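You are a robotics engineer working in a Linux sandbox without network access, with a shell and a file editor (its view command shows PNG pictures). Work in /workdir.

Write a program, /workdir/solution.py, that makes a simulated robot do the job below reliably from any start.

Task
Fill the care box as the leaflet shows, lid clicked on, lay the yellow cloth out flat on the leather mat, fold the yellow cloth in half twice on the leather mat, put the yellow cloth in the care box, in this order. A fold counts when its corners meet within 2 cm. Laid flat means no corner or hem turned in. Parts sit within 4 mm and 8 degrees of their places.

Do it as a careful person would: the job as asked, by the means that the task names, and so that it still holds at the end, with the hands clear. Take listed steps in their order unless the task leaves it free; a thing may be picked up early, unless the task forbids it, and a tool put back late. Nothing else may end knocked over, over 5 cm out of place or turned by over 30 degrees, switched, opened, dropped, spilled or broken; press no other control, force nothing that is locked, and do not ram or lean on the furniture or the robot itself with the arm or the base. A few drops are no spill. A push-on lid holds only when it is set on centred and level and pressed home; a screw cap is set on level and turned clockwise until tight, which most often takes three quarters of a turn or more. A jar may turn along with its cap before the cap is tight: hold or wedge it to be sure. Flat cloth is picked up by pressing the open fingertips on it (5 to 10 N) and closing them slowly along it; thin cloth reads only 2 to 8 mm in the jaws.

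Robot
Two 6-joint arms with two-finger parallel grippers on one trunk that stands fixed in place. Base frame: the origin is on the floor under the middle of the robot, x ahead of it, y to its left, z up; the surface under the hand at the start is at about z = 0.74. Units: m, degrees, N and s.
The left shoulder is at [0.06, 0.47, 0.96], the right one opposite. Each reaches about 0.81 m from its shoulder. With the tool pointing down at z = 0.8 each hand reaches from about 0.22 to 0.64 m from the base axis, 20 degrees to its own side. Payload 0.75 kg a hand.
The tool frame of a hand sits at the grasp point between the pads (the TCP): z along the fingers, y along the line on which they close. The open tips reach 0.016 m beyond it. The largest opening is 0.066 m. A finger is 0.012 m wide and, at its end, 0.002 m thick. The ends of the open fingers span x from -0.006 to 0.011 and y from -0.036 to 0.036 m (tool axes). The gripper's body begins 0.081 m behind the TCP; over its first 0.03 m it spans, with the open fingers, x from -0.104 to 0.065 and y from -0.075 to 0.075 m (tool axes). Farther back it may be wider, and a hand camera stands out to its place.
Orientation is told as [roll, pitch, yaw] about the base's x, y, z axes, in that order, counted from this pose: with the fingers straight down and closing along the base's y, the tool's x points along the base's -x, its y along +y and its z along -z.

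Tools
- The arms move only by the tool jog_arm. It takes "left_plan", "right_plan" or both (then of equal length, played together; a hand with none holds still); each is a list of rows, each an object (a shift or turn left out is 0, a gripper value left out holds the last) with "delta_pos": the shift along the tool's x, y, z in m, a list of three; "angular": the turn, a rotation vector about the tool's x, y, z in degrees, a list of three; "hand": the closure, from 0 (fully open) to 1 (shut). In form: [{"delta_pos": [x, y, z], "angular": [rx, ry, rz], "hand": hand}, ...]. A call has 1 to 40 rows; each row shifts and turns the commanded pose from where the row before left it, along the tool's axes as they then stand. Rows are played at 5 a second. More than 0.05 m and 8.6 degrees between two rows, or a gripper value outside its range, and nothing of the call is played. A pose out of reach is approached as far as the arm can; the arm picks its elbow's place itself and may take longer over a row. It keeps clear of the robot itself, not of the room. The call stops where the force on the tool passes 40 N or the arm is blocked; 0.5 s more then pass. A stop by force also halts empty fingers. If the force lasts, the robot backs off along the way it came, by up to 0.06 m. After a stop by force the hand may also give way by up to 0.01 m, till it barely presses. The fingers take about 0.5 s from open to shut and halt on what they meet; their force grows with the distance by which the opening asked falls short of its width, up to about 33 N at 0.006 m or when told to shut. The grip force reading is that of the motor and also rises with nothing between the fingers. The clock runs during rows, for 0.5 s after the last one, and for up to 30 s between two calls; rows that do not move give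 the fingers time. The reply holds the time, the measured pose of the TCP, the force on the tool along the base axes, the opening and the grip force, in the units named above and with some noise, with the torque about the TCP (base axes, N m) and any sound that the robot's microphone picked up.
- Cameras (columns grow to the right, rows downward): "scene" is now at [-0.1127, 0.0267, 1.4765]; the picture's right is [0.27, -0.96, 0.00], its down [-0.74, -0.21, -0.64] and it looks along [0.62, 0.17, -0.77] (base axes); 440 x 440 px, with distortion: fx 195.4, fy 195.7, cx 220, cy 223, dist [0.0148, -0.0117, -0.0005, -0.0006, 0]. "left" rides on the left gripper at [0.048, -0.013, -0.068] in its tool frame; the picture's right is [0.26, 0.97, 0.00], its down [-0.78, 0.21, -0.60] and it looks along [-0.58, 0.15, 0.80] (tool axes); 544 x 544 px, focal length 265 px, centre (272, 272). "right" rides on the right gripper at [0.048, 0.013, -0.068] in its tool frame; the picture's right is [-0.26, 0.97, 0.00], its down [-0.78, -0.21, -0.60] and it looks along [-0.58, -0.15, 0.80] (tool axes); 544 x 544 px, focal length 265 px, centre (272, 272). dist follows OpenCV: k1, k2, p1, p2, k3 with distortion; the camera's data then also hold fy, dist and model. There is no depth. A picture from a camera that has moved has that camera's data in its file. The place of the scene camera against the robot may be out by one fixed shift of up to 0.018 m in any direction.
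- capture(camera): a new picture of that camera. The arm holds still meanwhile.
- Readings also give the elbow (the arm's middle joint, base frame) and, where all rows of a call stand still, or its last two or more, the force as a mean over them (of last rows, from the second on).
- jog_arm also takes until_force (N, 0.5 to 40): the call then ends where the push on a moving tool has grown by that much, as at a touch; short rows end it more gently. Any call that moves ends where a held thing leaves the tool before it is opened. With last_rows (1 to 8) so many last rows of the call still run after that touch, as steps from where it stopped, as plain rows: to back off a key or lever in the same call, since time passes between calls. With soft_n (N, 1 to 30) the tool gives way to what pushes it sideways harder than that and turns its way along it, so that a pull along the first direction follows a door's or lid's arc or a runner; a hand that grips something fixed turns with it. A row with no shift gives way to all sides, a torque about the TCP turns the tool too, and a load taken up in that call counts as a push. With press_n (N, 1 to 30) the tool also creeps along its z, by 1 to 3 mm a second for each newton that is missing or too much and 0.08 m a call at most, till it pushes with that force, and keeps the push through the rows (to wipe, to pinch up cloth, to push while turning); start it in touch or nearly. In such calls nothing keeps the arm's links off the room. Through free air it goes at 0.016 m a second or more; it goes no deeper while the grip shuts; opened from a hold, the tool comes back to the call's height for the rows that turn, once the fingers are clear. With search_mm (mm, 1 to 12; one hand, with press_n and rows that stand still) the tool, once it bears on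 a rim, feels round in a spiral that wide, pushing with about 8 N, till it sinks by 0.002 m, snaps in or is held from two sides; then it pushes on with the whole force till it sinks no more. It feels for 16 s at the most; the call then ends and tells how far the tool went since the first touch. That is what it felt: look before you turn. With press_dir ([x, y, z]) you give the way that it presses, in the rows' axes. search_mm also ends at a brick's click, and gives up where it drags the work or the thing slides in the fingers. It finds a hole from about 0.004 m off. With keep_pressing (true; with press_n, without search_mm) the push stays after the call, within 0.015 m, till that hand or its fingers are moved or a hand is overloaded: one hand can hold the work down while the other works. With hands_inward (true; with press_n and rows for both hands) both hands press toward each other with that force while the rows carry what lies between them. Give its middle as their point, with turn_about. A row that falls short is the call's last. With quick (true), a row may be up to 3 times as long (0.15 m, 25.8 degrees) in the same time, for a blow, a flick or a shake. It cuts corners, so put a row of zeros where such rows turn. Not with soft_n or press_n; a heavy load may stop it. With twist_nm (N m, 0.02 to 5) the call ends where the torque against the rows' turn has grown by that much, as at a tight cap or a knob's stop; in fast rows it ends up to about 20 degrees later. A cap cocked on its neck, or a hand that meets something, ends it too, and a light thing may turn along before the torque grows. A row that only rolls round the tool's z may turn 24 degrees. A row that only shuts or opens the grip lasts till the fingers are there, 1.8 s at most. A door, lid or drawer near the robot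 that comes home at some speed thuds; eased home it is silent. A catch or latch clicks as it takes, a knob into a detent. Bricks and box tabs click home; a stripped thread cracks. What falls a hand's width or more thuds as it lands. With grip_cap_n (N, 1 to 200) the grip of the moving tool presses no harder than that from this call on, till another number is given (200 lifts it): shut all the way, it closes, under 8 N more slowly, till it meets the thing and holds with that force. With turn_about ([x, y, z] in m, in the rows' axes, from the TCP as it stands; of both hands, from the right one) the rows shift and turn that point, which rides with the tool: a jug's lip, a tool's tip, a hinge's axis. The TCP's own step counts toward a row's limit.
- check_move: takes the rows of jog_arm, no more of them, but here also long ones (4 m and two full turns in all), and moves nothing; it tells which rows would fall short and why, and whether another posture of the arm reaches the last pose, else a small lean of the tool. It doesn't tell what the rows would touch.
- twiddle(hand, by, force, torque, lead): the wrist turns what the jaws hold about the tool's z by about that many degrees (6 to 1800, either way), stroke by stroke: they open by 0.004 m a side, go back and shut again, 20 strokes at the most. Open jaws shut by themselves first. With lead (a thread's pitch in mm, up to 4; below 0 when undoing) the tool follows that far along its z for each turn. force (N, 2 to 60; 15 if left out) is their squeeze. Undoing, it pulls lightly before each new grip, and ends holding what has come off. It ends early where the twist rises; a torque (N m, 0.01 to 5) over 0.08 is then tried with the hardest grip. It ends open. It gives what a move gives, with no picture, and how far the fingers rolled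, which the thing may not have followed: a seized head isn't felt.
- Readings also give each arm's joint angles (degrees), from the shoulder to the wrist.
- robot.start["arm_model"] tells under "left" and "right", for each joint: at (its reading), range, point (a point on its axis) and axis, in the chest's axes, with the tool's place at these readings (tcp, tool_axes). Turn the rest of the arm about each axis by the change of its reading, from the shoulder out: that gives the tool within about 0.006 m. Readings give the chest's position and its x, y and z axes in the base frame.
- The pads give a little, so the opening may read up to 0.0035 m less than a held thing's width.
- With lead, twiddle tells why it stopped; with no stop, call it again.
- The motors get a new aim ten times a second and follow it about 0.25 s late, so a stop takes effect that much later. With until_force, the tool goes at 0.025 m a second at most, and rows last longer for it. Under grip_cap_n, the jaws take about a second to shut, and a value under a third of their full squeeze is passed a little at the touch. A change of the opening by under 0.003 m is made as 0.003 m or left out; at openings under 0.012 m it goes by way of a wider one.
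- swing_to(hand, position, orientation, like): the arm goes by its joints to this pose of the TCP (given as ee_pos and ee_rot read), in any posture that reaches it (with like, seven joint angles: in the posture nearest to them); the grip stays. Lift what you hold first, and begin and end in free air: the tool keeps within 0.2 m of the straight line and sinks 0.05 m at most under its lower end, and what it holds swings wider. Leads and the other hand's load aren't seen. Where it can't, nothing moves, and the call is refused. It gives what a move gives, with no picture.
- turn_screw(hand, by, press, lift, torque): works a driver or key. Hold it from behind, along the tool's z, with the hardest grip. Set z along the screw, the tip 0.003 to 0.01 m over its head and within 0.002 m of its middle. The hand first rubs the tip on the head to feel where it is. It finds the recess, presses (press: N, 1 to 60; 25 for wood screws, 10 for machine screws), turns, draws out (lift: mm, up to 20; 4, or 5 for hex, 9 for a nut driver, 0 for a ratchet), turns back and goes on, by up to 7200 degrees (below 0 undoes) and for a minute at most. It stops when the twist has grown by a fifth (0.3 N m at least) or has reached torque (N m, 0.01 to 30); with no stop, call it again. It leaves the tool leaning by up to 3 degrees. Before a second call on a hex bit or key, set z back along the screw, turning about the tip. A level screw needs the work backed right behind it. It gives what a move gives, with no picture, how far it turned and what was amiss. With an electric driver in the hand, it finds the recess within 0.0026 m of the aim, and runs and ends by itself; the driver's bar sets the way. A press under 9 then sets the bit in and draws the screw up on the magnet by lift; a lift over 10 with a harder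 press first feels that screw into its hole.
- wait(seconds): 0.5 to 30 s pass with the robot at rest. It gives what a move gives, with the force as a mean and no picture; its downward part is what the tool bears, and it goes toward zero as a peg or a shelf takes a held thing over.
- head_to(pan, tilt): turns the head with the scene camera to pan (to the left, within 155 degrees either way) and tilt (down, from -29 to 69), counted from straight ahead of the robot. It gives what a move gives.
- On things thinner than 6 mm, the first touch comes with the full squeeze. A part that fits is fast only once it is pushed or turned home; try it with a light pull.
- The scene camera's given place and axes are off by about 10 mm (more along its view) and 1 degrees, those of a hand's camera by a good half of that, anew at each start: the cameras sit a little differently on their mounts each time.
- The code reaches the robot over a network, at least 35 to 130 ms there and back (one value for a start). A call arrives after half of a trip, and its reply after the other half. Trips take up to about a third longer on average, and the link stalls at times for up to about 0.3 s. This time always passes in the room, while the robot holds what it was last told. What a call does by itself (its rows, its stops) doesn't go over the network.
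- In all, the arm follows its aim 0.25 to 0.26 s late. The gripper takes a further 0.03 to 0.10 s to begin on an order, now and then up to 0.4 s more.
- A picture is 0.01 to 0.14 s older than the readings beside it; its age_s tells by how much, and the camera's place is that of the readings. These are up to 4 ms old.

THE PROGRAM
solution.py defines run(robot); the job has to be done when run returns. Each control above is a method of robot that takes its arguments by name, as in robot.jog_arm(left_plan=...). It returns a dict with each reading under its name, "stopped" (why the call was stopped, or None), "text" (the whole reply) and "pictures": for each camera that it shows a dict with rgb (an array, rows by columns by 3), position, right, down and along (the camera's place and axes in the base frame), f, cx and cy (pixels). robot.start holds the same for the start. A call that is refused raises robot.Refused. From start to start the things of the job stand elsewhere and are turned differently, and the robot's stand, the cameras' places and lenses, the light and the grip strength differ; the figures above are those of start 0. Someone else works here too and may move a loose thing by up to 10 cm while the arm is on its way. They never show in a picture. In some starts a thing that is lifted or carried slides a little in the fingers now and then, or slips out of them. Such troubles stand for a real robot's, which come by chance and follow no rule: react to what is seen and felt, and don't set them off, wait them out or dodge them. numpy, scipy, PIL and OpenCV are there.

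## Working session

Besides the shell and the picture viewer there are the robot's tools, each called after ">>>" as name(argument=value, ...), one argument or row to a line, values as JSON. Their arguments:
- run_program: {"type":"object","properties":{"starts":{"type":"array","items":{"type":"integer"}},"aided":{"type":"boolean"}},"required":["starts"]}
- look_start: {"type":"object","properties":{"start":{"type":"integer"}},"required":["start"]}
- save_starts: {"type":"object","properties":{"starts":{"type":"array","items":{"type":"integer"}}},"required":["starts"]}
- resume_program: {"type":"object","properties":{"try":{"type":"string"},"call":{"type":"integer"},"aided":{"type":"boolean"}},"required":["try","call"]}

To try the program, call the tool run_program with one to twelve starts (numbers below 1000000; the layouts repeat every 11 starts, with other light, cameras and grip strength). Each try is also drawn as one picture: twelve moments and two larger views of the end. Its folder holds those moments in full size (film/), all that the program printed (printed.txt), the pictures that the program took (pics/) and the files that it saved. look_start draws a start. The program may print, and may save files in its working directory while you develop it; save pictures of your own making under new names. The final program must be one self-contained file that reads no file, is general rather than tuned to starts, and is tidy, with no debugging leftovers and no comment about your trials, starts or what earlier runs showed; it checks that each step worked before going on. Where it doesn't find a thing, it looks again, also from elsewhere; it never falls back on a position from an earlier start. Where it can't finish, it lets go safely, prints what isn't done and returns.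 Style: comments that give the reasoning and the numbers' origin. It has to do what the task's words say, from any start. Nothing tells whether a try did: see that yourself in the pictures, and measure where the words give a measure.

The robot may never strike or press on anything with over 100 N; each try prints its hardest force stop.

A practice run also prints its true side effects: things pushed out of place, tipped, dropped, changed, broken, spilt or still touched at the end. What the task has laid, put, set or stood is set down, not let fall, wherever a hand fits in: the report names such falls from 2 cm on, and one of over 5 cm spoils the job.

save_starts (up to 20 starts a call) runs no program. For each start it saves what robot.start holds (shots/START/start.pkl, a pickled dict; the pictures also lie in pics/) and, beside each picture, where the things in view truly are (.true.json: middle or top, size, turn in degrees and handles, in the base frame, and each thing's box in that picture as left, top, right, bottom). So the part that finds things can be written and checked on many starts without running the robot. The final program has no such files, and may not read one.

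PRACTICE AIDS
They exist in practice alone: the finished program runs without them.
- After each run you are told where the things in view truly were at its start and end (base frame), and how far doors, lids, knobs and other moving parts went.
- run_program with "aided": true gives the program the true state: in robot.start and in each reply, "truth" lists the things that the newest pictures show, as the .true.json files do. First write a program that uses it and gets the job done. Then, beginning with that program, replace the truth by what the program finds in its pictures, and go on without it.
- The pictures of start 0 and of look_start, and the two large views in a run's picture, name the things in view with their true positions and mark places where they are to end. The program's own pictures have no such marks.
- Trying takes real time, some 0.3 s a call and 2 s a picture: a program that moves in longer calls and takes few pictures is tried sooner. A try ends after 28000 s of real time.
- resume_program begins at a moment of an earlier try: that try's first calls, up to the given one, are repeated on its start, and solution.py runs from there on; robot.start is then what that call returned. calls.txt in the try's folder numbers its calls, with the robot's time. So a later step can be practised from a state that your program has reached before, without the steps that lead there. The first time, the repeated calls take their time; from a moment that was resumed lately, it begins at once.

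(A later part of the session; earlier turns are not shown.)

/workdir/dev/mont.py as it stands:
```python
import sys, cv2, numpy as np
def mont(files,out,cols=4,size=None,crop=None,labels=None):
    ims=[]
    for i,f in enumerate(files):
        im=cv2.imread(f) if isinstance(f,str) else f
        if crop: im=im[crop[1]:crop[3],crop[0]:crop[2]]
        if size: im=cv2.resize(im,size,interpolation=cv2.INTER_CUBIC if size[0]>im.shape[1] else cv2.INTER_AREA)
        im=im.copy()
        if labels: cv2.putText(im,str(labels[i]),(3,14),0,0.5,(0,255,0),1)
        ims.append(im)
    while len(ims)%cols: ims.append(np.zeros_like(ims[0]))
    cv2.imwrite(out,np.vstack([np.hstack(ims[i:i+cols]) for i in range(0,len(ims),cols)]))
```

```bash
cd /workdir; cat src/i_cloth.py
```

```text
# ----------------------------------------------------------------------------
# Handling the cloth
# ----------------------------------------------------------------------------
PRESS_REACH = 0.575      # a hand that presses needs some bend left in its arm
GATHER = 0.044           # the least opening that raises a pleat: narrower, the cloth stays flat
INSIDE = 0.011           # from a hem to the fingers' middle
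SLACK = 0.004
TWIST = 0.0035
LEDGE = 0.0
SQUEEZE = 15             # well over the friction of the pressed fingertips


class Cloth:
    """Lays the cloth out, folds it twice and puts it into the box."""

    def __init__(self, body, eyes):
        self.body, self.eyes = body, eyes
        self.z = eyes.mat[2] + 0.001
        # The cloth's place: on the mat's near right part, where both hands reach its sides.
        self.middle = at_height(eyes.mat, self.z) - [0.025, 0.01, 0]

    # -- single moves ------------------------------------------------------------
    def carried(self, hand, point, yaw):
        """The most upright pose with the fingertips at a point."""
        return at_tips(point, self.body.arms[hand].leaning(np.asarray(point), yaw))

    def touching(self, hand, point, yaw, least=0.0, level=True):
        """The pose with the fingertips' lowest edge on a point."""
        axes = self.body.arms[hand].leaning(point, yaw, level, least, PRESS_REACH)
        pos, axes = at_tips(point, axes)
        return pos + 0.0045 * np.clip(axes[2, 0] / 0.15, -1, 1) * axes[:, 0], axes

    def come_down(self, hand, pose, opening, within=0.001):
        body = self.body
        if body.travel(hand, *raised(pose, 0.03), opening=opening) or body.move(hand, raised(pose, 0.012), step=0.02):
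            raise Miss("the hand's way was blocked")
        body.settle(hand, within=within, tries=3)
        if body.move(hand, raised(pose, 0.001), step=0.01):
            raise Miss("the fingers met something hard")

    def holds(self, hand):
        return 0.0007 < self.body.width(hand) < 0.025

    def pinch(self, hand, pose, opening=GATHER, shift=np.zeros(3), squeeze=SQUEEZE, force=7):
        """Presses the open fingertips on the cloth and closes them slowly, while the hand shifts."""
        body = self.body
        self.come_down(hand, pose, opening)
        body.press(hand, force, [{}] * 5)
        note("   pinch", hand, (1000 * (body.pose(hand)[0] - pose[0])).round(1), round(attitude_parts(pose[1])[1]))
        pos, axes = body.aim[hand]
        rows = body.rows(hand, [(pos + t * shift, axes) for t in np.linspace(0, 1, 8)[1:]])
        for row, width in zip(rows, np.linspace(opening, 0, 8)[1:]):
            row["hand"] = 1 - width / MAX_OPEN
        # A pleat that settles reads as a slip, and ends the call before the fingers are shut.
        if body.press(hand, force, rows + [{}], grip_cap_n=squeeze) or body.width(hand) > 0.006:
            body.press(hand, 7, [{"hand": 1.0}, {}, {}], grip_cap_n=200)
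        note("   width", body.width(hand))
        return self.holds(hand)

    def plough(self, edge, inward, thick, opening=0.05):
        """Grips all layers at an edge; a pinch from above takes only the top one.

        One finger stands still on the cloth and pins its layers.  The other, lower by
        the cloth's thickness, comes along the mat and ploughs the edge up against it.
        """
        yaw = wrap(bearing(inward) + 90, 180)
        pos, axes = self.touching("left", at_height(edge, self.z + thick / 2) + (opening / 2 - 0.005) * inward, yaw)
        turned = rot(thick / opening * np.cross(inward, UP)) @ axes
        return self.pinch("left", (pos + TIP * (axes - turned)[:, 2], turned), opening, 0.6 * opening * inward, 200)

    def rub(self, hand, force, *way, step=0.006):
        """Presses on where the hand stands, and goes on pressing through some poses."""
        body, poses = self.body, []
        body.press(hand, force + 3, [{}] * 4)   # the joints' friction may pass for a lighter touch
        for pose in way:
            poses += body.line(hand, poses[-1] if poses else body.aim[hand], pose, step, turn=6)
        body.press(hand, force, body.rows(hand, poses))

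    def carry(self, *way, step=0.02):
        """Moves the hands that hold the cloth through {hand: pose} way points."""
        body, hands = self.body, list(way[0])
        if len(hands) == 2:
            stopped = body.move_both(*way, step=step)
        else:
            stopped = body.move(hands[0], *(goal[hands[0]] for goal in way), step=step)
        if stopped or not all(self.holds(hand) for hand in hands):
            raise Miss("the cloth slipped")

    def let_go(self, hands, opening, back, rise=0.05):
        """Opens the fingers slowly, draws them out along their length, and rises upright."""
        body, plans = self.body, {}
        body.set_opening(hands, opening, 3)
        for hand in hands:
            start = pos, axes = body.aim[hand]
            out = pos - back * axes[:, 2], axes
            above = self.carried(hand, out[0] + axes @ PAD + rise * UP, attitude_parts(axes)[0])
            plans[hand] = body.rows(hand, body.line(hand, start, out, 0.01) + body.line(hand, out, above, 0.02))
        body.play(plans)
        body.set_opening(hands, MAX_OPEN, grip_cap_n=200)

    def unhand(self, hand, outward):
        """Lets go of a hem that stands up between leaning fingers.

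        The lower finger backs away level, so that the hem slides down its face and is not dragged.
        """
        body = self.body
        pos, axes = body.aim[hand]
        apart = axes[:, 1] * np.sign(axes[:, 1] @ outward)
        body.set_opening([hand], 0.012)         # opening reads as a slip, and would end the next call
        widths = np.linspace(0.012, 0.06, 6)
        rows = body.rows(hand, [(pos + w / 2 * (apart - 2 * apart[2] * UP), axes) for w in widths])
        for row, width in zip(rows, widths):
            row["hand"] = 1 - width / MAX_OPEN
        if body.play({hand: rows + [{}]}):
            body.set_opening([hand], widths[-1], 2)
        body.shift(hand, 0.05 * UP, step=0.015)
        body.set_opening([hand], MAX_OPEN, grip_cap_n=200)

    def wipe(self, edge, outward):
        """Brushes a hem that still stands over and down; the fingers stay clear of the flat layers."""
        body, axes = self.body, attitude(bearing(-outward))
        edge = at_height(edge, self.z + 0.007)
        self.come_down("left", at_tips(edge - 0.065 * outward, axes), 0.045, within=0.002)
        body.move("left", at_tips(edge - 0.005 * outward, axes), at_tips(edge + 0.01 * outward + 0.02 * UP, axes), step=0.01)
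        body.shift("left", 0.03 * UP)
        body.set_opening(["left"], MAX_OPEN)

    def slide(self, start, end, yaw, turn=0.0):
        """Shifts and turns the folded cloth under the open fingertips: its layers cling to each other."""
        self.come_down("left", at_tips(start + 0.002 * UP, attitude(yaw)), MAX_OPEN, within=0.002)
        self.rub("left", 3, *(at_tips(start + t * (end - start) + 0.003 * UP, attitude(yaw + t * turn)) for t in (0.5, 1)))
        self.body.shift("left", 0.04 * UP, step=0.015)

    # -- looking -----------------------------------------------------------------
    def rough_look(self, *free_hands):
        self.body.park(*free_hands)
        return Sheet([self.eyes.shoot("scene")], Area((0.22, -0.45), (0.72, 0.68), 0.003), self.z + 0.005)

    def look(self, target, distance, height=0.0):
        """The outline from two sides, so that the fingers hide none of it."""
        self.body.park("right")
        views = [self.eyes.look("left", target - [0.1 * distance, 0, 0], 1.14 * distance, -105, tilt=12),
                 self.eyes.look("left", target, distance, 0, tilt=-4)]
        return Sheet([view for view in views if view], Area.around(target, 0.6 * distance, 0.001), self.z + height)

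    def close_look(self, hand, place):
        """The corner at a place, seen from above by the hand that is to pinch it; failing that, any tip there."""
        found = []
        for turn in (0, -45, 45):
            view = self.eyes.look(hand, place, 0.22, self.body.arms[hand].outward(place) + turn)
            found += seen_corners(view, Area.around(place, 0.12, 0.0007), self.z) if view else []
            found = sorted((corner for corner in found if norm(corner.tip - place) < (0.05 if corner.square else 0.03)),
                           key=lambda corner: (not corner.square, norm(corner.tip - place)))
            if found and found[0].square:
                break
        if not found:
            raise Miss("a corner of the cloth was lost from sight")
        return found[0]

    def corners(self, target):
        """The square corners that lie low, anticlockwise.  A raised fold may look like one, so heights are triangulated."""
        hand, seen, tips = "right" if target[1] < self.middle[1] - 0.16 else "left", [], []
        for turn in (-75, 0, 75):
            view = self.eyes.look(hand, target, 0.32, self.body.arms[hand].outward(target) + turn)
            seen += [(corner, view) for corner in (seen_corners(view, Area.around(target, 0.27, 0.001), self.z) if view else [])]
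        for first, _ in seen:
            same = [(corner, view) for corner, view in seen if norm(corner.tip - first.tip) < 0.02]
            if len({id(view) for corner, view in same if corner.square}) > 1:
                tip = meeting_point([(view.pos, corner.tip) for corner, view in same])
                if tip[2] < self.z + 0.009 and all(norm(tip - other) > 0.03 for other in tips):
                    tips.append(at_height(tip, self.z))
        note("   tips", [(1000 * tip[:2]).round().tolist() for tip in tips])
        return sorted(tips, key=lambda tip: bearing(tip - target))

    # -- laying out --------------------------------------------------------------
    def take(self, hand, place):
        """Pinches a corner by the hem that is to be the cloth's side.  Returns the hand's yaw against that hem."""
        body, arm = self.body, self.body.arms[hand]
        for deeper in (0.0, 0.004, 0.008):
            corner = self.close_look(hand, place)
            hems, place = corner.hems[::-1] if hand == "left" else corner.hems, corner.tip
            note("   take", hand, (1000 * corner.tip[:2]).round().tolist(), corner.square, [round(bearing(h)) for h in hems])
            for along, across in (hems, hems[::-1]):            # by the other hem only if the arm has to
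                point = place + (GATHER / 2 + 0.007 + deeper) * along + (INSIDE + 0.003 + deeper) * across
                yaw = bearing(along) + 90 * arm.sign            # this way round, the camera ends on the outside
                pose = self.touching(hand, point, yaw + 180 * (abs(wrap(yaw - arm.outward(point))) > 140))
                yaw, tilt, _ = attitude_parts(pose[1])
                if tilt < 45 and arm.reaches(*pose):
                    if self.pinch(hand, pose):
                        return wrap(yaw - bearing(hems[0]))
                    body.shift(hand, 0.03 * UP, step=0.015)
                    body.set_opening([hand], MAX_OPEN, grip_cap_n=200)
                    break
        raise Miss("a corner of the cloth was not gripped")

    def bring(self, hand, *way):
        """Carries the cloth through (point, yaw) way points."""
        self.carry(*({hand: self.carried(hand, point, yaw)} for point, yaw in way))

    def extreme(self, way, free_hand):
        """The point of the cloth that lies farthest in some direction."""
        outline = self.rough_look(free_hand).outline
        return outline[(outline @ heading(way)).argmax()]

    def take_pair(self, left, right):
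        """Takes two neighbouring corners as they lie."""
        body = self.body
        body.park("left")
        yaws = {"right": self.take("right", right)}
        if norm(left - right) < 0.26:           # it leans out of the other hand's way
            axes = attitude(attitude_parts(body.aim["right"][1])[0], 40, bearing(left - right))
            self.carry({"right": at_tips(body.fingertips("right") + 0.02 * UP, axes)})
        return {"left": self.take("left", left), **yaws}

    def find_pair(self, tip):
        """Gets hold of two neighbouring corners, however the cloth lies.

        Hung from any point, its lowest point is a corner; hung from a corner, it is the opposite
        one.  Hung between these two, the cloth is a triangle whose apex is a neighbour of both.
        """
        body, line = self.body, self.middle + [-0.05, 0.15, 0]
        if norm((tip - body.arms["left"].shoulder)[:2]) > 0.7:
            body.park("left")
            self.take("right", tip)
            self.bring("right", (body.fingertips("right") + 0.04 * UP, attitude_parts(body.aim["right"][1])[0]),
                       (line + [-0.04, -0.32, 0.03], 0))
            self.let_go(["right"], 0.03, 0.0)
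            tip = self.extreme(90, "right")
        body.park("right")
        for _ in range(3):
            self.take("left", tip)
            # It comes down on an arc about its lower end, and so stays as taut as it hung.
            arc = [line + [0, 0.42 * np.sin(t) - 0.41, 0.35 * np.cos(t) + 0.03] for t in np.linspace(0, np.pi / 2, 7)]
            self.bring("left", (body.fingertips("left") + 0.2 * UP, attitude_parts(body.aim["left"][1])[0]),
                       *((point, -45) for point in [line + [0, -0.32, 0.44], *arc, line + 0.03 * UP]))
            tip = self.extreme(-90, "right")
            note("   line", round(norm(tip - line), 3))
            if norm(tip - line) > 0.31:         # the diagonal is 0.42, of which the pinch takes 0.05
                break
            self.let_go(["left"], 0.03, 0.0)
        else:
            raise Miss("no corner of the cloth was found")
        yaws = {"right": self.take("right", tip)}
        held = {hand: body.fingertips(hand) for hand in HANDS}
        turned = {"left": -45, "right": yaws["right"] + 45}
        self.carry(*({hand: self.carried(hand, [x, held[hand][1] - aside, self.z + height], turned[hand]) for hand in HANDS}
                     for x, aside, height in ((0.36, 0, 0.08), (0.3, 0.07, 0.26), (0.28, 0.07, 0.21), (0.42, 0.07, 0.14),
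                                              (0.5, 0.07, 0.06), (0.52, 0.07, 0.025))))
        self.let_go(["left"], 0.03, 0.0)
        return {"left": self.take("left", self.extreme(180, "left")), **yaws}

    def spread(self, yaws):
        """Lifts the cloth by two neighbouring corners and lays it on the mat, towards the robot."""
        body = self.body
        note("   yaws", yaws)
        apart = CLOTH_SIDE - 2 * (INSIDE + 0.002) - SLACK
        edge = self.middle - [CLOTH_SIDE / 2, 0, 0]

        def both(ahead, height, aside=0.0, narrower=0.0):
            return {hand: self.carried(hand, edge + [ahead, aside + side * (apart - narrower) / 2, height], yaws[hand])
                    for hand, side in zip(HANDS, (1, -1))}

        aside = min(np.mean([body.fingertips(hand)[1] for hand in HANDS]) - edge[1], 0)
        self.carry({hand: raised(body.aim[hand], 0.05) for hand in HANDS},
                   both(0.065, 0.26, 0.8 * aside, 0.03), both(0.105, 0.36, 0.45 * aside, 0.01), both(0.245, 0.31), step=0.025)
        self.carry(both(0.29, 0.275), both(0.17, 0.19), both(0.05, 0.1), both(-0.018, 0.055), both(-0.04, 0.02))
        body.set_opening(HANDS, 0.03, 2)
        body.move_both(both(-0.046, 0.03), both(-0.04, 0.08), step=0.015)
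        body.set_opening(HANDS, MAX_OPEN, grip_cap_n=200)

    def draw_back(self):
        """Draws the cloth to its place by the middle of its far hem."""
        end = self.middle + [CLOTH_SIDE / 2 - 0.012, 0, 0]
        for _ in range(3):
            sheet = self.look(self.middle - [0.02, 0, 0], 0.42)
            start = sheet.edge((sheet.corners[1] + sheet.corners[2]) / 2, sheet.ahead) - 0.012 * sheet.ahead
            if norm(start - end) < 0.018 or sheet.share < 0.65:
                break
            self.come_down("left", self.touching("left", start, 0, level=False), 0.0, within=0.002)
            self.rub("left", 4, raised(self.touching("left", end, 0, level=False), 0.001))
            self.body.shift("left", 0.03 * UP, step=0.015)
            self.body.set_opening(["left"], MAX_OPEN)
        return sheet

    def is_flat(self, sheet):
        return sheet.is_rectangle(CLOTH_SIDE, CLOTH_SIDE, 0.024) and sheet.angles.max() < 124 and sheet.share > 0.93

    def lay_out(self, heaped, rounds=10):
        """Works on the cloth, from whatever state, till it lies flat at its place."""
        direct, tried = 0, []
        for _ in range(rounds):
            try:
                sheet = self.rough_look()
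                tips = self.corners(sheet.centre)
                note("rough", sheet.centre, round(sheet.share, 2))
                # A folded cloth's outline has corners that are none of its own; a heap's or a spread one's has not.
                pairs = [(left, right) for left, right in zip(tips, tips[1:] + tips[:1])
                         if (0.15 if heaped else 0.26) < norm(right - left) < 0.32 and -120 < bearing(right - left) < -10]
                if pairs and direct < 2 and (heaped or sheet.share > 0.85):
                    direct += 1
                    yaws = self.take_pair(*min(pairs, key=lambda pair: pair[0][0] + pair[1][0]))
                else:
                    fresh = [tip for tip in tips + list(sheet.corners) if all(norm(tip - other) > 0.02 for other in tried)]
                    tried.append(max(fresh[:len(tips)] or fresh or sheet.corners, key=lambda tip: tip[0] + tip[1]))
                    direct = 0
                    yaws = self.find_pair(tried[-1])
                heaped, tried = False, []
                self.spread(yaws)
                sheet = self.draw_back()
                tell("flat", sheet)
                if self.is_flat(sheet) and abs(sheet.yaw) < 9:
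                    return sheet
            except Miss as miss:
                self.recover(miss)
        raise Trouble("the cloth does not lie flat")

    def recover(self, miss):
        """Lowers what the hands still hold of the cloth, and lets go."""
        print(f"{miss}; trying again")
        body, plans = self.body, {}
        for hand in HANDS:
            if self.holds(hand):
                low = self.carried(hand, at_height(body.fingertips(hand), self.z + 0.03), attitude_parts(body.aim[hand][1])[0])
                plans[hand] = body.rows(hand, body.line(hand, body.aim[hand], low, 0.02))
        if plans:
            body.play(plans)
        body.back_off(*HANDS)

    # -- folding -----------------------------------------------------------------
    def side_grips(self, sheet):
        """The middles of the left and right sides, and the way from the right one to the left one."""
        corners = sheet.corners
        middles = {"right": (corners[0] + corners[1]) / 2, "left": (corners[2] + corners[3]) / 2}
        left = unit(middles["left"] - middles["right"])
        return sheet.edge(middles["left"], left), sheet.edge(middles["right"], -left), left

    def drape(self, left, back=0.11, end=0.08, first=38, last=45):
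        """Lifts the cloth by its middle line, and lays the two hanging halves down together.

        The hands come down on a shallow slope towards the robot, so the halves trail
        behind them and are drawn equally taut.
        """
        body, near = self.body, np.cross(UP, left)
        held = {hand: (body.fingertips(hand), body.pose(hand)[1]) for hand in HANDS}

        def both(nearer, height, lean):
            turn = rot(np.radians(lean) * np.cross(UP, near))
            return {hand: (tips + nearer * near + height * UP - TIP * turn @ axes[:, 2], turn @ axes)
                    for hand, (tips, axes) in held.items()}

        self.carry(both(0, 0.165, 8), step=0.015)
        self.carry(both(-back, 0.16, first), *(both((back + end) * t - back, 0.15 - 0.134 * t, first + (last - first) * t)
                                              for t in np.linspace(0, 1, 6)), step=0.012)
        self.let_go(HANDS, 0.02, 0.025)

    def fold_once(self, sheet):
        left_side, right_side, left = self.side_grips(sheet)
        ahead = np.cross(left, UP)
        if not (self.pinch("left", self.touching("left", left_side - INSIDE * left + (LEDGE - TWIST) * ahead, bearing(-left)))
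                and self.pinch("right", self.touching("right", right_side + INSIDE * left + (LEDGE + TWIST) * ahead, bearing(left), 24))):
            raise Miss("the cloth's sides were not gripped")
        self.drape(left)
        sheet = self.look(self.middle, 0.34, 0.001)
        tell("once", sheet)
        if not sheet.is_rectangle(0.48 * CLOTH_SIDE, CLOTH_SIDE, 0.022):
            raise Miss("the first fold is uneven")
        return sheet

    def fold_twice(self, sheet):
        """Takes both layers at the right end and lays them on the left end.

        A pinch from above takes the upper layer only.  So one finger stands still on
        the cloth, and the other, a little lower, ploughs both hems up from the mat.
        That leaves a pucker, which does no harm if it is far from the four corners.
        """
        body, left, ahead = self.body, sheet.left, sheet.ahead
        if not self.plough(sheet.edge(sheet.corners[1] - 0.07 * ahead, -left), left, 0.0035):
            raise Miss("the cloth's end was not gripped")
        probe("shut")
        start, axes = body.fingertips("left"), body.pose("left")[1]
        goal = sheet.edge(sheet.corners[2] - 0.062 * ahead, left) - 0.04 * left + 0.016 * UP

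        def on_arc(t, lean):
            tips = start + (goal - start) * (1 - np.cos(np.pi * t)) / 2 + 0.09 * np.sin(np.pi * t) * UP
            turned = rot(-np.radians(lean) * ahead) @ axes
            return {"left": (tips - TIP * turned[:, 2], turned)}

        # The lean in mid-air tips the loose corners over to the proper side.
        self.carry(*(on_arc(t, np.interp(t, [0, 0.45, 0.6], [0, 45, 0])) for t in np.linspace(0.05, 1, 20)), step=0.015)
        body.settle("left", within=0.002, tries=2)
        probe("landed")
        self.carry(on_arc(1, 49))
        self.unhand("left", left)
        probe("free")
        self.wipe(sheet.corners[2] - 0.035 * ahead, left)
        sheet = self.look(sheet.centre + 0.07 * left, 0.28, 0.004)
        tell("twice", sheet)
        if not sheet.is_rectangle(0.49 * CLOTH_SIDE, 0.49 * CLOTH_SIDE, 0.018):
            raise Miss("the second fold is uneven")
        return sheet

    def fold(self):
        for attempt in range(6):
            try:
                return self.fold_twice(self.fold_once(self.lay_out(heaped=attempt == 0)))
            except Miss as miss:
                self.recover(miss)
        raise Trouble("the cloth is not folded")

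    # -- into the box ------------------------------------------------------------
    def stow(self, sheet):
        """Drags the cloth into the tray by its first fold: held at any other edge, its layers shift."""
        tray = placed(self.eyes.find_box(), [*TRAY, BOX_FLOOR - BOX_HEIGHT])
        place = np.array([tray[0], self.middle[1] + 0.03, sheet.centre[2]])
        self.slide(sheet.centre, place, sheet.yaw, -95 - sheet.yaw)
        sheet = self.look(place, 0.28, 0.004)
        tell("turned", sheet)
        edge = sheet.edge(sheet.centre, sheet.left)
        if not self.plough(edge, -sheet.left, 0.006, 0.035):
            raise Miss("the folded cloth was not gripped")
        probe("shut")
        way = [[tray[0], edge[1] + 0.02, self.z + 0.042], tray + [0, -0.09, 0.04], tray + [0, -0.02, 0.035], tray + [0, 0.045, 0.017]]
        for point in way:
            self.carry({"left": at_tips(point, attitude(0))}, step=0.015)
            probe("in")
        self.let_go(["left"], 0.03, 0.0)
        for _ in range(3):
            sheet = self.look(tray, 0.28, tray[2] - self.z + 0.005)
            tell("stowed", sheet)
            gap = at_height(tray - sheet.centre, 0)
            if norm(gap) < 0.012:
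                break
            start = sheet.centre + 0.03 * unit(gap)
            self.slide(start, start + gap, -90)
```

```bash
cd /workdir; cat src/b_motion.py; cat src/g_cloth_vision.py; cat src/z_run.py; cat dev/lib.py
```

```text
# ----------------------------------------------------------------------------
# Arms
# ----------------------------------------------------------------------------
CLEAR_Z = 0.86       # the TCP, and a part that it holds, pass over all that lies about
PARKED = {"left": np.array([0.33, 0.47, 1.08]), "right": np.array([0.33, -0.42, 1.08])}


class Arm:
    """Closed-form model of one arm, and its true pose against the read one.

    The link sizes are those of robot.start["arm_model"].  The true joint angles
    differ from the read ones by an offset each, and the fingers sit a little off
    the TCP; `offsets` holds these nine numbers, which are fitted to pictures.
    """

    UPPER, UPPER_SKEW = np.hypot(0.06, 0.3), np.degrees(np.arctan2(0.06, 0.3))
    FORE, HAND = 0.3, 0.2
    REACH = 0.588        # shoulder to wrist; straight is 0.606, where the arm is limp

    def __init__(self, side, start):
        self.side = side
        self.sign = -1.0 if side == "left" else 1.0      # the arms mirror each other
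        self.shoulder = np.add(start["arm_model"][side]["point"][1], start["chest position"]).round(3)
        self.offsets = np.zeros(9)

    def forward(self, q):
        base = about_z(self.sign * q[0])
        fore = base @ about_y(q[1] + q[2])
        axes = fore @ about_z(self.sign * q[3]) @ about_y(q[4]) @ about_z(self.sign * q[5])
        elbow = self.shoulder + self.UPPER * (base @ about_y(q[1] + self.UPPER_SKEW))[:, 2]
        return elbow + self.FORE * fore[:, 2] + self.HAND * axes[:, 2], axes

    def stretch(self, pos, axes):
        """Distance from the shoulder to the wrist."""
        return norm(pos - self.HAND * axes[:, 2] - self.shoulder)

    def inverse(self, pos, axes):
        """Joint angles with the elbow up and the forearm rolled by less than a quarter turn."""
        wrist = pos - self.HAND * axes[:, 2] - self.shoulder
        a, b = self.UPPER, self.FORE
        bend = np.arccos(np.clip((wrist @ wrist - a * a - b * b) / (2 * a * b), -1, 1))
        upper = np.degrees(np.arctan2(np.hypot(wrist[0], wrist[1]), wrist[2])
                           - np.arctan2(b * np.sin(bend), a + b * np.cos(bend)))
        bend = np.degrees(bend)
        m = (about_z(bearing(wrist)) @ about_y(upper + bend)).T @ axes
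        roll = wrap(bearing(m[:, 2]), 180)
        m = about_z(-roll) @ m
        return np.array([self.sign * bearing(wrist), upper - self.UPPER_SKEW, bend + self.UPPER_SKEW,
                         self.sign * roll, bearing([m[2, 2], m[0, 2]]), self.sign * bearing([m[1, 1], m[1, 0]])])

    def shifted(self, pos, axes, by):
        """The pose after each joint has turned `by` further."""
        q = self.inverse(pos, axes)
        (p0, a0), (p1, a1) = self.forward(q), self.forward(q + by)
        return pos + p1 - p0, a1 @ a0.T @ axes

    def true_pose(self, pos, axes):
        pos, axes = self.shifted(pos, axes, self.offsets[:6])
        return pos + axes @ self.offsets[6:], axes

    def read_pose(self, pos, axes):
        return self.shifted(pos - axes @ self.offsets[6:], axes, -self.offsets[:6])

    def outward(self, pos):
        """Bearing of a place from the shoulder."""
        return bearing(np.asarray(pos)[:2] - self.shoulder[:2])

    def reaches(self, pos, axes):
        """Within reach, with some degrees to spare.  The wrist may be straight only in the arm's plane."""
        q = self.inverse(pos, axes)
        return (0.2 < self.stretch(pos, axes) <= self.REACH and q[1] < 69 and q[4] < 120 and abs(q[5]) < 168
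                and abs(q[3]) < (70 if q[4] > 15 else 3))

    def leaning(self, tip, yaw, level=False, least=0.0, reach=REACH):
        """The most upright tool axes that bring the fingertips to `tip`.

        With `level` the hand leans about its closing line only, so that both
        fingertips are equally high.
        """
        toward = self.outward(tip)
        if level:
            toward = yaw if abs(wrap(yaw - toward)) <= 90 else yaw + 180
        for tilt in np.arange(least, 70, 1.0):
            axes = attitude(yaw, tilt, toward)
            pos = tip - TIP * axes[:, 2]
            if self.stretch(pos, axes) <= reach and self.inverse(pos, axes)[1] < 67:
                break
        return axes


class Body:
    """Moves the hands between true poses.

    jog_arm takes steps from the commanded pose, so that pose is tracked here.
    Each joint's command leads the way it goes by its friction (`lead`, -1 to 1),
    and carries a `trim` for what the readings show to be left over.
    """

    def __init__(self, robot):
        self.robot = robot
        self.state, self.heard, self.short = robot.start, "", False
        self.arms = {h: Arm(h, robot.start) for h in HANDS}
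        self.command, self.aim, self.trim, self.lead, self.angles, self.pressed_at = {}, {}, {}, {}, {}, {}
        for hand in HANDS:
            self.resync(hand)

    def reading(self, hand):
        turn = Rotation.from_euler("xyz", self.state[hand + "_ee_rot"], degrees=True)
        return np.array(self.state[hand + "_ee_pos"]), turn.as_matrix() @ FINGERS_DOWN

    def pose(self, hand):
        return self.arms[hand].true_pose(*self.reading(hand))

    def fingertips(self, hand):
        pos, axes = self.pose(hand)
        return pos + TIP * axes[:, 2]

    def width(self, hand):
        return self.state[hand + "_width"]

    def resync(self, hand):
        """After a stop the command stands where the tool does."""
        self.command[hand] = self.reading(hand)
        self.aim[hand] = self.pose(hand)
        self.angles[hand] = self.arms[hand].inverse(*self.reading(hand))
        self.trim[hand], self.lead[hand], self.pressed_at[hand] = np.zeros(6), np.zeros(6), np.inf

    def line(self, hand, start, goal, step, turn=7.0, count=None):
        """Poses along a straight line; the roll goes the way the wrist can turn."""
        arm, ends = self.arms[hand], []
        for pos, axes in (start, goal):
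            yaw, tilt, toward = attitude_parts(axes)
            out = arm.outward(pos - arm.HAND * axes[:, 2])
            ends.append(np.r_[pos, out + wrap(yaw - out), tilt * heading(toward)[:2]])
        gap = ends[1] - ends[0]
        count = count or int(np.ceil(max(norm(gap[:3]) / step, norm(gap[3:]) / turn, 1)))
        points = [ends[0] + gap * k / count for k in range(1, count + 1)]
        return [(v[:3], attitude(v[3], norm(v[4:]), bearing(v[4:]))) for v in points]

    def rows(self, hand, poses):
        """jog_arm rows for true poses; advances the tracked command."""
        arm, trim, rows = self.arms[hand], self.trim[hand], []
        for pos, axes in poses:
            self.aim[hand] = (pos, axes)
            pos, axes = arm.read_pose(pos, axes)
            angles = arm.inverse(pos, axes) + trim
            self.lead[hand] = np.clip(self.lead[hand] + wrap(angles - self.angles[hand]) / 0.2, -1, 1)
            self.angles[hand] = angles
            # The shoulder's friction and sag grow with the load, so with the reach.
            out = norm((pos - arm.shoulder)[:2])
            friction = np.array([0.08, 0.1 + 1.1 * out, 0.2, 0.15, 0.15, 0.05])
            sag = np.array([0, max(2.4 * out - 0.55, 0), 0, 0, 0, 0])
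            pos, axes = arm.shifted(pos, axes, trim + self.lead[hand] * friction - sag)
            beyond = arm.stretch(pos, axes) - 0.600      # a command out of reach would be lost
            if beyond > 0:
                pos = pos - beyond * unit(pos - arm.HAND * axes[:, 2] - arm.shoulder)
            last_pos, last_axes = self.command[hand]
            shift, turn = last_axes.T @ (pos - last_pos), rot_vec(last_axes.T @ axes)
            shift *= min(1.0, 0.049 / max(norm(shift), 1e-9))         # a row's limits
            turn *= min(1.0, np.radians(8.4) / max(norm(turn), 1e-9))
            self.command[hand] = (last_pos + last_axes @ shift, last_axes @ rot(turn))
            rows.append({"delta_pos": shift.tolist(), "angular": np.degrees(turn).tolist()})
        return rows

    def play(self, plans, **options):
        """Plays rows for one or both hands.  Returns whether they ended early."""
        count = max(len(rows) for rows in plans.values())
        for first in range(0, count, 40):
            size = min(40, count - first)
            call = {h + "_plan": (rows[first:first + size] + [{}] * size)[:size] for h, rows in plans.items()}
            self.state = self.robot.jog_arm(**call, **options)
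            self.heard += self.state.get("heard") or ""
            if self.state["stopped"]:
                break
        # A row that falls short ends the call for both hands, and only the distance left over tells of it.
        # The height is not known while a press has moved the command.
        self.short = any(norm((self.command[hand][0] - self.reading(hand)[0])
                              * [1, 1, "press_n" not in options and self.pressed_at[hand] == np.inf]) > 0.04 for hand in plans)
        if self.short and not self.state["stopped"] and "until_force" not in options: note("SHORT", [(h, (1000 * self.pose(h)[0]).round().tolist(), (1000 * self.aim[h][0]).round().tolist()) for h in plans])
        for hand in plans:
            height = self.pose(hand)[0][2]
            sunk = (height - self.aim[hand][0][2]) * UP
            if self.state["stopped"] or self.short:
                self.resync(hand)
            elif "press_n" in options or height > self.pressed_at[hand] + 0.005:
                # A press moves the command down by itself; how far past the contact shows once the hand has risen.
                self.command[hand] = self.command[hand][0] + sunk, self.command[hand][1]
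                self.pressed_at[hand] = np.inf
                if "press_n" in options:
                    self.aim[hand], self.pressed_at[hand] = raised(self.aim[hand], sunk[2]), height
                    self.angles[hand] = self.arms[hand].inverse(*self.arms[hand].read_pose(*self.aim[hand])) + self.trim[hand]
        return self.state["stopped"] or self.short

    def move(self, hand, *way, step=0.04, opening=None, **options):
        """Moves one hand through (position, axes) way points."""
        poses = []
        for pos, axes in way:
            start = poses[-1] if poses else self.aim[hand]
            poses += self.line(hand, start, (np.asarray(pos, float), axes), step)
        rows = self.rows(hand, poses)
        if opening is not None:
            rows[0]["hand"] = 1 - opening / MAX_OPEN
        return self.play({hand: rows}, **options)

    def shift(self, hand, by, **options):
        pos, axes = self.aim[hand]
        return self.move(hand, (pos + by, axes), **options)

    def move_both(self, *way, step=0.03, **options):
        """Moves both hands in step through {hand: (position, axes)} way points."""
        poses, last = {h: [] for h in HANDS}, dict(self.aim)
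        for goal in way:
            goal = {h: (np.asarray(goal[h][0], float), goal[h][1]) for h in HANDS}
            count = max(len(self.line(h, last[h], goal[h], step)) for h in HANDS)
            for hand in HANDS:
                poses[hand] += self.line(hand, last[hand], goal[hand], step, count=count)
            last = goal
        return self.play({h: self.rows(h, poses[h]) for h in HANDS}, **options)

    def settle(self, *hands, within=0.0015, tries=4):
        """Trims the command until the hands are read at their aims."""
        for _ in range(tries):
            plans = {}
            for hand in hands:
                arm, (pos, axes), (now, now_axes) = self.arms[hand], self.aim[hand], self.pose(hand)
                if norm(pos - now) > within or norm(rot_vec(axes @ now_axes.T)) > 7 * within:
                    miss = wrap(arm.inverse(pos, axes) - arm.inverse(now, now_axes))
                    self.trim[hand] = np.clip(self.trim[hand] + 0.8 * miss, -4, 4)
                    plans[hand] = self.rows(hand, [self.aim[hand]])
            if not plans:
                return
            self.play(plans)

    def set_opening(self, hands, opening, rows=1, **options):
        plans = {}
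        for hand in hands:
            widths = np.linspace(self.width(hand), opening, rows + 1)[1:]
            plans[hand] = [{"hand": float(np.clip(1 - w / MAX_OPEN, 0, 1))} for w in widths]
        return self.play(plans, **options)

    def shut(self, hand, force):
        """Closes the fingers and returns the width of what they meet."""
        self.play({hand: [{"hand": 1.0}]}, grip_cap_n=force)
        self.play({hand: [{}]})
        return self.width(hand)

    def press(self, hand, force, rows, **options):
        """Plays rows while the hand presses straight down."""
        down = self.reading(hand)[1].T @ -UP
        return self.play({hand: rows}, press_n=force, press_dir=down.tolist(), **options)

    def lower(self, hand, pose, above=0.004, within=0.001):
        """Comes down to a pose, squaring up the hand a little above it."""
        stopped = self.move(hand, raised(pose, above), step=0.02)
        self.settle(hand, within=within)
        return stopped or self.move(hand, pose, step=0.006)

    def back_off(self, *hands):
        """Lets go without flinging anything, and rises clear."""
        for hand in hands:
            self.set_opening([hand], min(self.width(hand) + 0.014, MAX_OPEN))
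        apart = at_height(self.aim["left"][0] - self.aim["right"][0], 0)
        if norm(apart) < 0.25:                  # side by side, they would block each other's way up
            self.move_both({hand: (self.aim[hand][0] - 0.06 * self.arms[hand].sign * unit(apart) + 0.02 * UP, self.aim[hand][1])
                            for hand in HANDS})
        for hand in hands:
            if self.aim[hand][0][2] < CLEAR_Z - 0.01:
                self.move(hand, (at_height(self.aim[hand][0], CLEAR_Z), self.aim[hand][1]), step=0.02)
        self.set_opening(hands, MAX_OPEN, grip_cap_n=200)

    def travel(self, hand, pos, axes, **options):
        """Goes to a pose by way of a height that clears everything on the table."""
        (now, now_axes), way = self.aim[hand], []
        if norm((pos - now)[:2]) > 0.03 or norm(rot_vec(now_axes.T @ axes)) > 0.3:
            if now[2] < CLEAR_Z - 0.01:
                way.append((at_height(now, CLEAR_Z), now_axes))
            if pos[2] < CLEAR_Z - 0.01:
                way.append((at_height(pos, CLEAR_Z), axes))
        return self.move(hand, *way, (pos, axes), **options)

    def park(self, *hands):
        """Takes the hands out of the scene camera's view of the table."""
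        for attempt in range(3):
            plans = {}
            for hand in hands or HANDS:
                (now, axes), goal = self.aim[hand], (PARKED[hand], attitude(0))
                if norm(now - goal[0]) > 0.03:
                    above = at_height(now, max(now[2], CLEAR_Z + 0.04)), axes
                    if attempt:                 # it is stuck at the edge of its room: first back to the middle of it
                        out = self.arms[hand].outward(now)
                        inside = np.clip(norm((now - self.arms[hand].shoulder)[:2]), 0.35, 0.5) * heading(out)
                        inside = at_height(self.arms[hand].shoulder + inside, above[0][2])
                        above = np.maximum(inside, [0.3, -1, 0]), attitude(out)
                    plans[hand] = self.rows(hand, self.line(hand, self.aim[hand], above, 0.04)
                                            + self.line(hand, above, goal, 0.045))
            if not plans or not self.play(plans):
                return


# ----------------------------------------------------------------------------
# Seeing the cloth
# ----------------------------------------------------------------------------
CLOTH_SIDE = 0.298
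CORNER_WAYS = np.array([[-1, -1, 0], [1, -1, 0], [1, 1, 0], [-1, 1, 0]])     # near right, far right, far left, near left


class Corner:
    """A tip of the cloth's outline, the directions of its two hems, anticlockwise, and whether it is sharp and square."""

    def __init__(self, tip, hems, z, square):
        self.tip, self.hems, self.square = at_height(tip, z), [at_height(hem, 0) for hem in hems], square


def outlines(mask, area):
    """The outlines of a mask's patches, anticlockwise, a point to the millimetre."""
    found = []
    for contour in cv2.findContours(np.uint8(mask > 0.5), cv2.RETR_EXTERNAL, cv2.CHAIN_APPROX_NONE)[0]:
        if cv2.contourArea(contour) * area.cell ** 2 > 0.03 ** 2:
            cols, rows = contour[::-1, 0].T
            points = ndimage.gaussian_filter1d(area.place(rows, cols), 1.0, axis=0, mode="wrap")
            run = np.r_[0, np.cumsum(np.linalg.norm(np.diff(points, axis=0), axis=1))]
            along = np.arange(0, run[-1], 0.001)
            points = np.stack([np.interp(along, run, points[:, i]) for i in (0, 1)], 1)
            found.append(points if cv2.contourArea(np.float32(points), oriented=True) > 0 else points[::-1])
    return found


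def cross(a, b):
    return a[..., 0] * b[..., 1] - a[..., 1] * b[..., 0]


def inner_angles(points, arm):
    """The angle at each point of an outline, between the points `arm` millimetres before and after it."""
    ahead, behind = np.roll(points, -arm, 0) - points, np.roll(points, arm, 0) - points
    return np.degrees(np.arctan2(cross(ahead, behind), (ahead * behind).sum(1))) % 360


def seen_corners(view, area, z):
    """The tips of the cloth's outline."""
    corners = []
    hidden = view.flatten(view.mask("dark") * (1 - view.mask("cloth")) - 1, area, z) > -0.5
    hidden = cv2.dilate(cv2.morphologyEx(np.uint8(hidden), cv2.MORPH_OPEN, np.ones((7, 7))), np.ones((7, 7)))
    for points in outlines(view.flatten(view.mask("cloth"), area, z), area):
        seen = area.look_up(hidden, points) == 0
        angle = inner_angles(points, 14)
        for i in np.flatnonzero((angle == ndimage.minimum_filter1d(angle, 21, mode="wrap")) & (angle < 155)):
            if not seen[np.arange(i - 16, i + 17) % len(points)].all():
                continue
            lines, lengths = [], []
            for way in (1, -1):
                side = points[(i + way * np.arange(3, 40)) % len(points)]
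                middle = side[:20].mean(0)
                along = np.linalg.svd(side[:20] - middle)[2][0]
                along *= np.sign(along @ (middle - points[i]))
                astray = abs(cross(along, side - middle)) > 0.001 + 0.00012 * np.arange(len(side))
                lengths.append(0.003 + 0.001 * np.argmax(np.r_[astray, True]))
                lines.append((middle, along))
            (p, a), (q, b) = lines
            between = np.degrees(np.arctan2(cross(a, b), a @ b))
            tip = p + a * cross(q - p, b) / (cross(a, b) or 1.0)
            if min(lengths) > 0.018 and 55 < between < 120 and norm(tip - points[i]) < 0.004:
                corners.append(Corner(tip, [a, b], z, True))
            else:
                corners.append(Corner(points[i], [heading(bearing(a + b) + turn) for turn in (-40, 40)], z, False))
    return corners


class Sheet:
    """The cloth's outline from above, taken as a quadrilateral."""

    def __init__(self, views, area, z):
        weights = [cv2.erode(view.shows(area, z), np.ones((9, 9))) for view in views]
        mask = sum(w * view.flatten(view.mask("cloth"), area, z) for w, view in zip(weights, views))
        patches = outlines(cv2.GaussianBlur(mask / (sum(weights) + 1e-6), (0, 0), 1.0), area)
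        if not patches:
            raise Miss("the cloth is not to be seen")
        flat = np.float32(max(patches, key=len))
        self.outline = np.c_[flat, np.full(len(flat), z)]
        moments = cv2.moments(flat * 1000)
        self.share = moments["m00"] / (1000 * CLOTH_SIDE) ** 2          # of the whole cloth's area
        self.centre = np.array([moments["m10"] / moments["m00"] / 1000, moments["m01"] / moments["m00"] / 1000, z])
        self.yaw = wrap(cv2.minAreaRect(flat * 1000)[2], 90)
        self.ahead, self.left = heading(self.yaw), heading(self.yaw + 90)
        farthest = (self.outline @ about_z(self.yaw) @ CORNER_WAYS.T).argmax(0)
        self.corners, self.angles = self.outline[farthest], inner_angles(flat, 25)[farthest]
        self.sides = np.linalg.norm(np.roll(self.corners, -1, 0) - self.corners, axis=1)
        self.diagonals = np.linalg.norm(self.corners[:2] - self.corners[2:], axis=1)

    def is_rectangle(self, depth, width, within):
        return (abs(self.sides - [depth, width, depth, width]).max() < within
                and abs(self.diagonals - np.hypot(depth, width)).max() < 1.2 * within)

    def edge(self, point, outward):
        """Where the line through a point leaves the outline, in the direction `outward`."""
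        near = self.outline[abs(cross(outward, self.outline - point)) < 0.006]
        beyond = (near - point) @ outward
        if not len(near):
            raise Miss("the cloth is out of shape")
        return at_height(point, self.centre[2]) + outward * np.median(beyond[beyond > beyond.max() - 0.01])
# ----------------------------------------------------------------------------
# The job
# ----------------------------------------------------------------------------
def run(robot):
    body = Body(robot)
    eyes = Eyes(body)
    steps_left = ["tin", "lid", "brush", "folding the cloth", "the cloth into the box"]
    cloth = None
    try:
        eyes.survey()
        kit = Kit(body, eyes)
        for part in (TIN, LID, BRUSH):
            kit.fill(part)
            steps_left.pop(0)
        cloth = Cloth(body, eyes)
        sheet = cloth.fold()
        steps_left.pop(0)
        cloth.stow(sheet)
        print("The job is done.")
    except (Trouble, Miss, robot.Refused) as trouble:
        print(f"Stopped: {trouble}.  Not done: {', '.join(steps_left)}.")
        if cloth:
            cloth.recover(trouble)
        else:
            body.back_off(*HANDS)
    body.park()
import sys,pickle,time,glob
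import builtins
REC=[None]
def note(*a):
    with open('notes.txt','a') as f: builtins.print(REC[0].n if REC[0] else '',*a,file=f)
def probe(tag):
    r=REC[0]; r.tag='probe '+tag; r.capture(camera='scene'); r.tag=''
    c=[o for o in r.truth or [] if o['name']=='yellow cloth']
    if c:
        C=np.array(c[0]['own_corners'])*1000; g=lambda i,j:(C[i]-C[j]).round().astype(int).tolist(); note('   P',tag,'A',C[0,:2].round().astype(int).tolist(),'D',g(3,0)[:2],*(('CB',g(2,1)[:2]) if abs(C[0]-C[1]).max()>150 else ('B',g(1,0),'C',g(2,0))),round(1000*c[0]['top_z']))
def tell(tag,s):
    mm=lambda a:(1000*np.array(a)).round().astype(int).tolist()
    c=[o for o in REC[0].truth or [] if o['name']=='yellow cloth']; t=''
    if c:
        c=c[0]; C=np.array(c['own_corners'])[:,:2]; d=np.linalg.norm(C[:,None]-C,axis=2); u=np.sort(d[np.triu_indices(4,1)])
        t='TRUE %s z%d '%(c.get('lies_open'),1000*c['top_z'])+str(mm(u if tag=='flat' else u[:2] if tag in('once','spun') else u))
    note(tag,'%.3f'%s.share,mm(s.sides),mm(s.diagonals),s.angles.round().astype(int).tolist(),mm(s.centre[:2]),round(s.yaw),t)
for f in sorted(glob.glob('/workdir/src/[a-y]_*.py')): exec(compile(open(f).read(),f,'exec'))
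np.set_printoptions(precision=3,suppress=True,linewidth=200)
sys.path.insert(0,'/workdir/dev')
from mont import mont
def load(run): return pickle.load(open(glob.glob(f'/workdir/runs/{run}/data.pkl')[0],'rb'))
def T(truth,name): return [o for o in truth if o['name']==name][0]
def rd(st,h): return np.array(st[h+'_ee_pos']),Rotation.from_euler('xyz',st[h+'_ee_rot'],degrees=True).as_matrix()@FINGERS_DOWN
def setup(d):
    st=d['start']; arms={h:Arm(h,st) for h in HANDS}
    cams={h:Camera(st['pictures'][h],arms[h],rd(st,h)) for h in HANDS}; cams['scene']=Camera(st['pictures']['scene'])
    return arms,cams
def draw(view,pts=(),scale=2,cols=((0,255,0),(0,0,255),(255,0,0),(255,255,0))):
    im=cv2.resize(np.clip(view.rgb[...,::-1],0,255).astype(np.uint8),None,fx=scale,fy=scale,interpolation=cv2.INTER_CUBIC)
    for P,c in zip(pts,cols):
        for p in np.reshape(P,(-1,2)):
            if np.all(abs(p)<2000): cv2.circle(im,tuple(np.round(((p+0.5)*scale-0.5)*16).astype(int)),int(12*scale**0.5),c,-1,cv2.LINE_AA,4)
    return im
def views(run):
    d=load(run); arms,cams=setup(d); c=d['cal']
    for h in HANDS: arms[h].offsets=c['off'][h]
    for n,(a,b,m) in c['cams'].items(): cams[n].error=a; cams[n].grey=b; cams[n].mount=m
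    for h in HANDS:
        P=[p for p in d['pics'][:18] if p['cam']==h]
        if len(P)>5: cams[h].fingers=cv2.dilate(np.float32(np.max([p['rgb'] for p in P],0).mean(2)<0.5*cams[h].grey[2]),np.ones((9,9)))
    return d,(lambda i:View(d['pics'][i],cams[d['pics'][i]['cam']]))

def tpose(d,i,name,start):
    t=[o for o in d['pics'][i]['truth'] if o['name']==name]
    if not t: return None
    t=t[0]; m=d['cal']['mat']; p=at_height(t['centre'],t['foot_top_z'][1])-[0.455,0.195+0.05*(start%11==8),0.742]
    return np.r_[placed(m,p),t['yaw']+m[3],t['tilt'],0]

def tpose_(t,d,start):
    m=d['cal']['mat']; return placed(m,at_height(t['centre'],t['foot_top_z'][1])-[0.455,0.195+0.05*(start%11==8),0.742])
```

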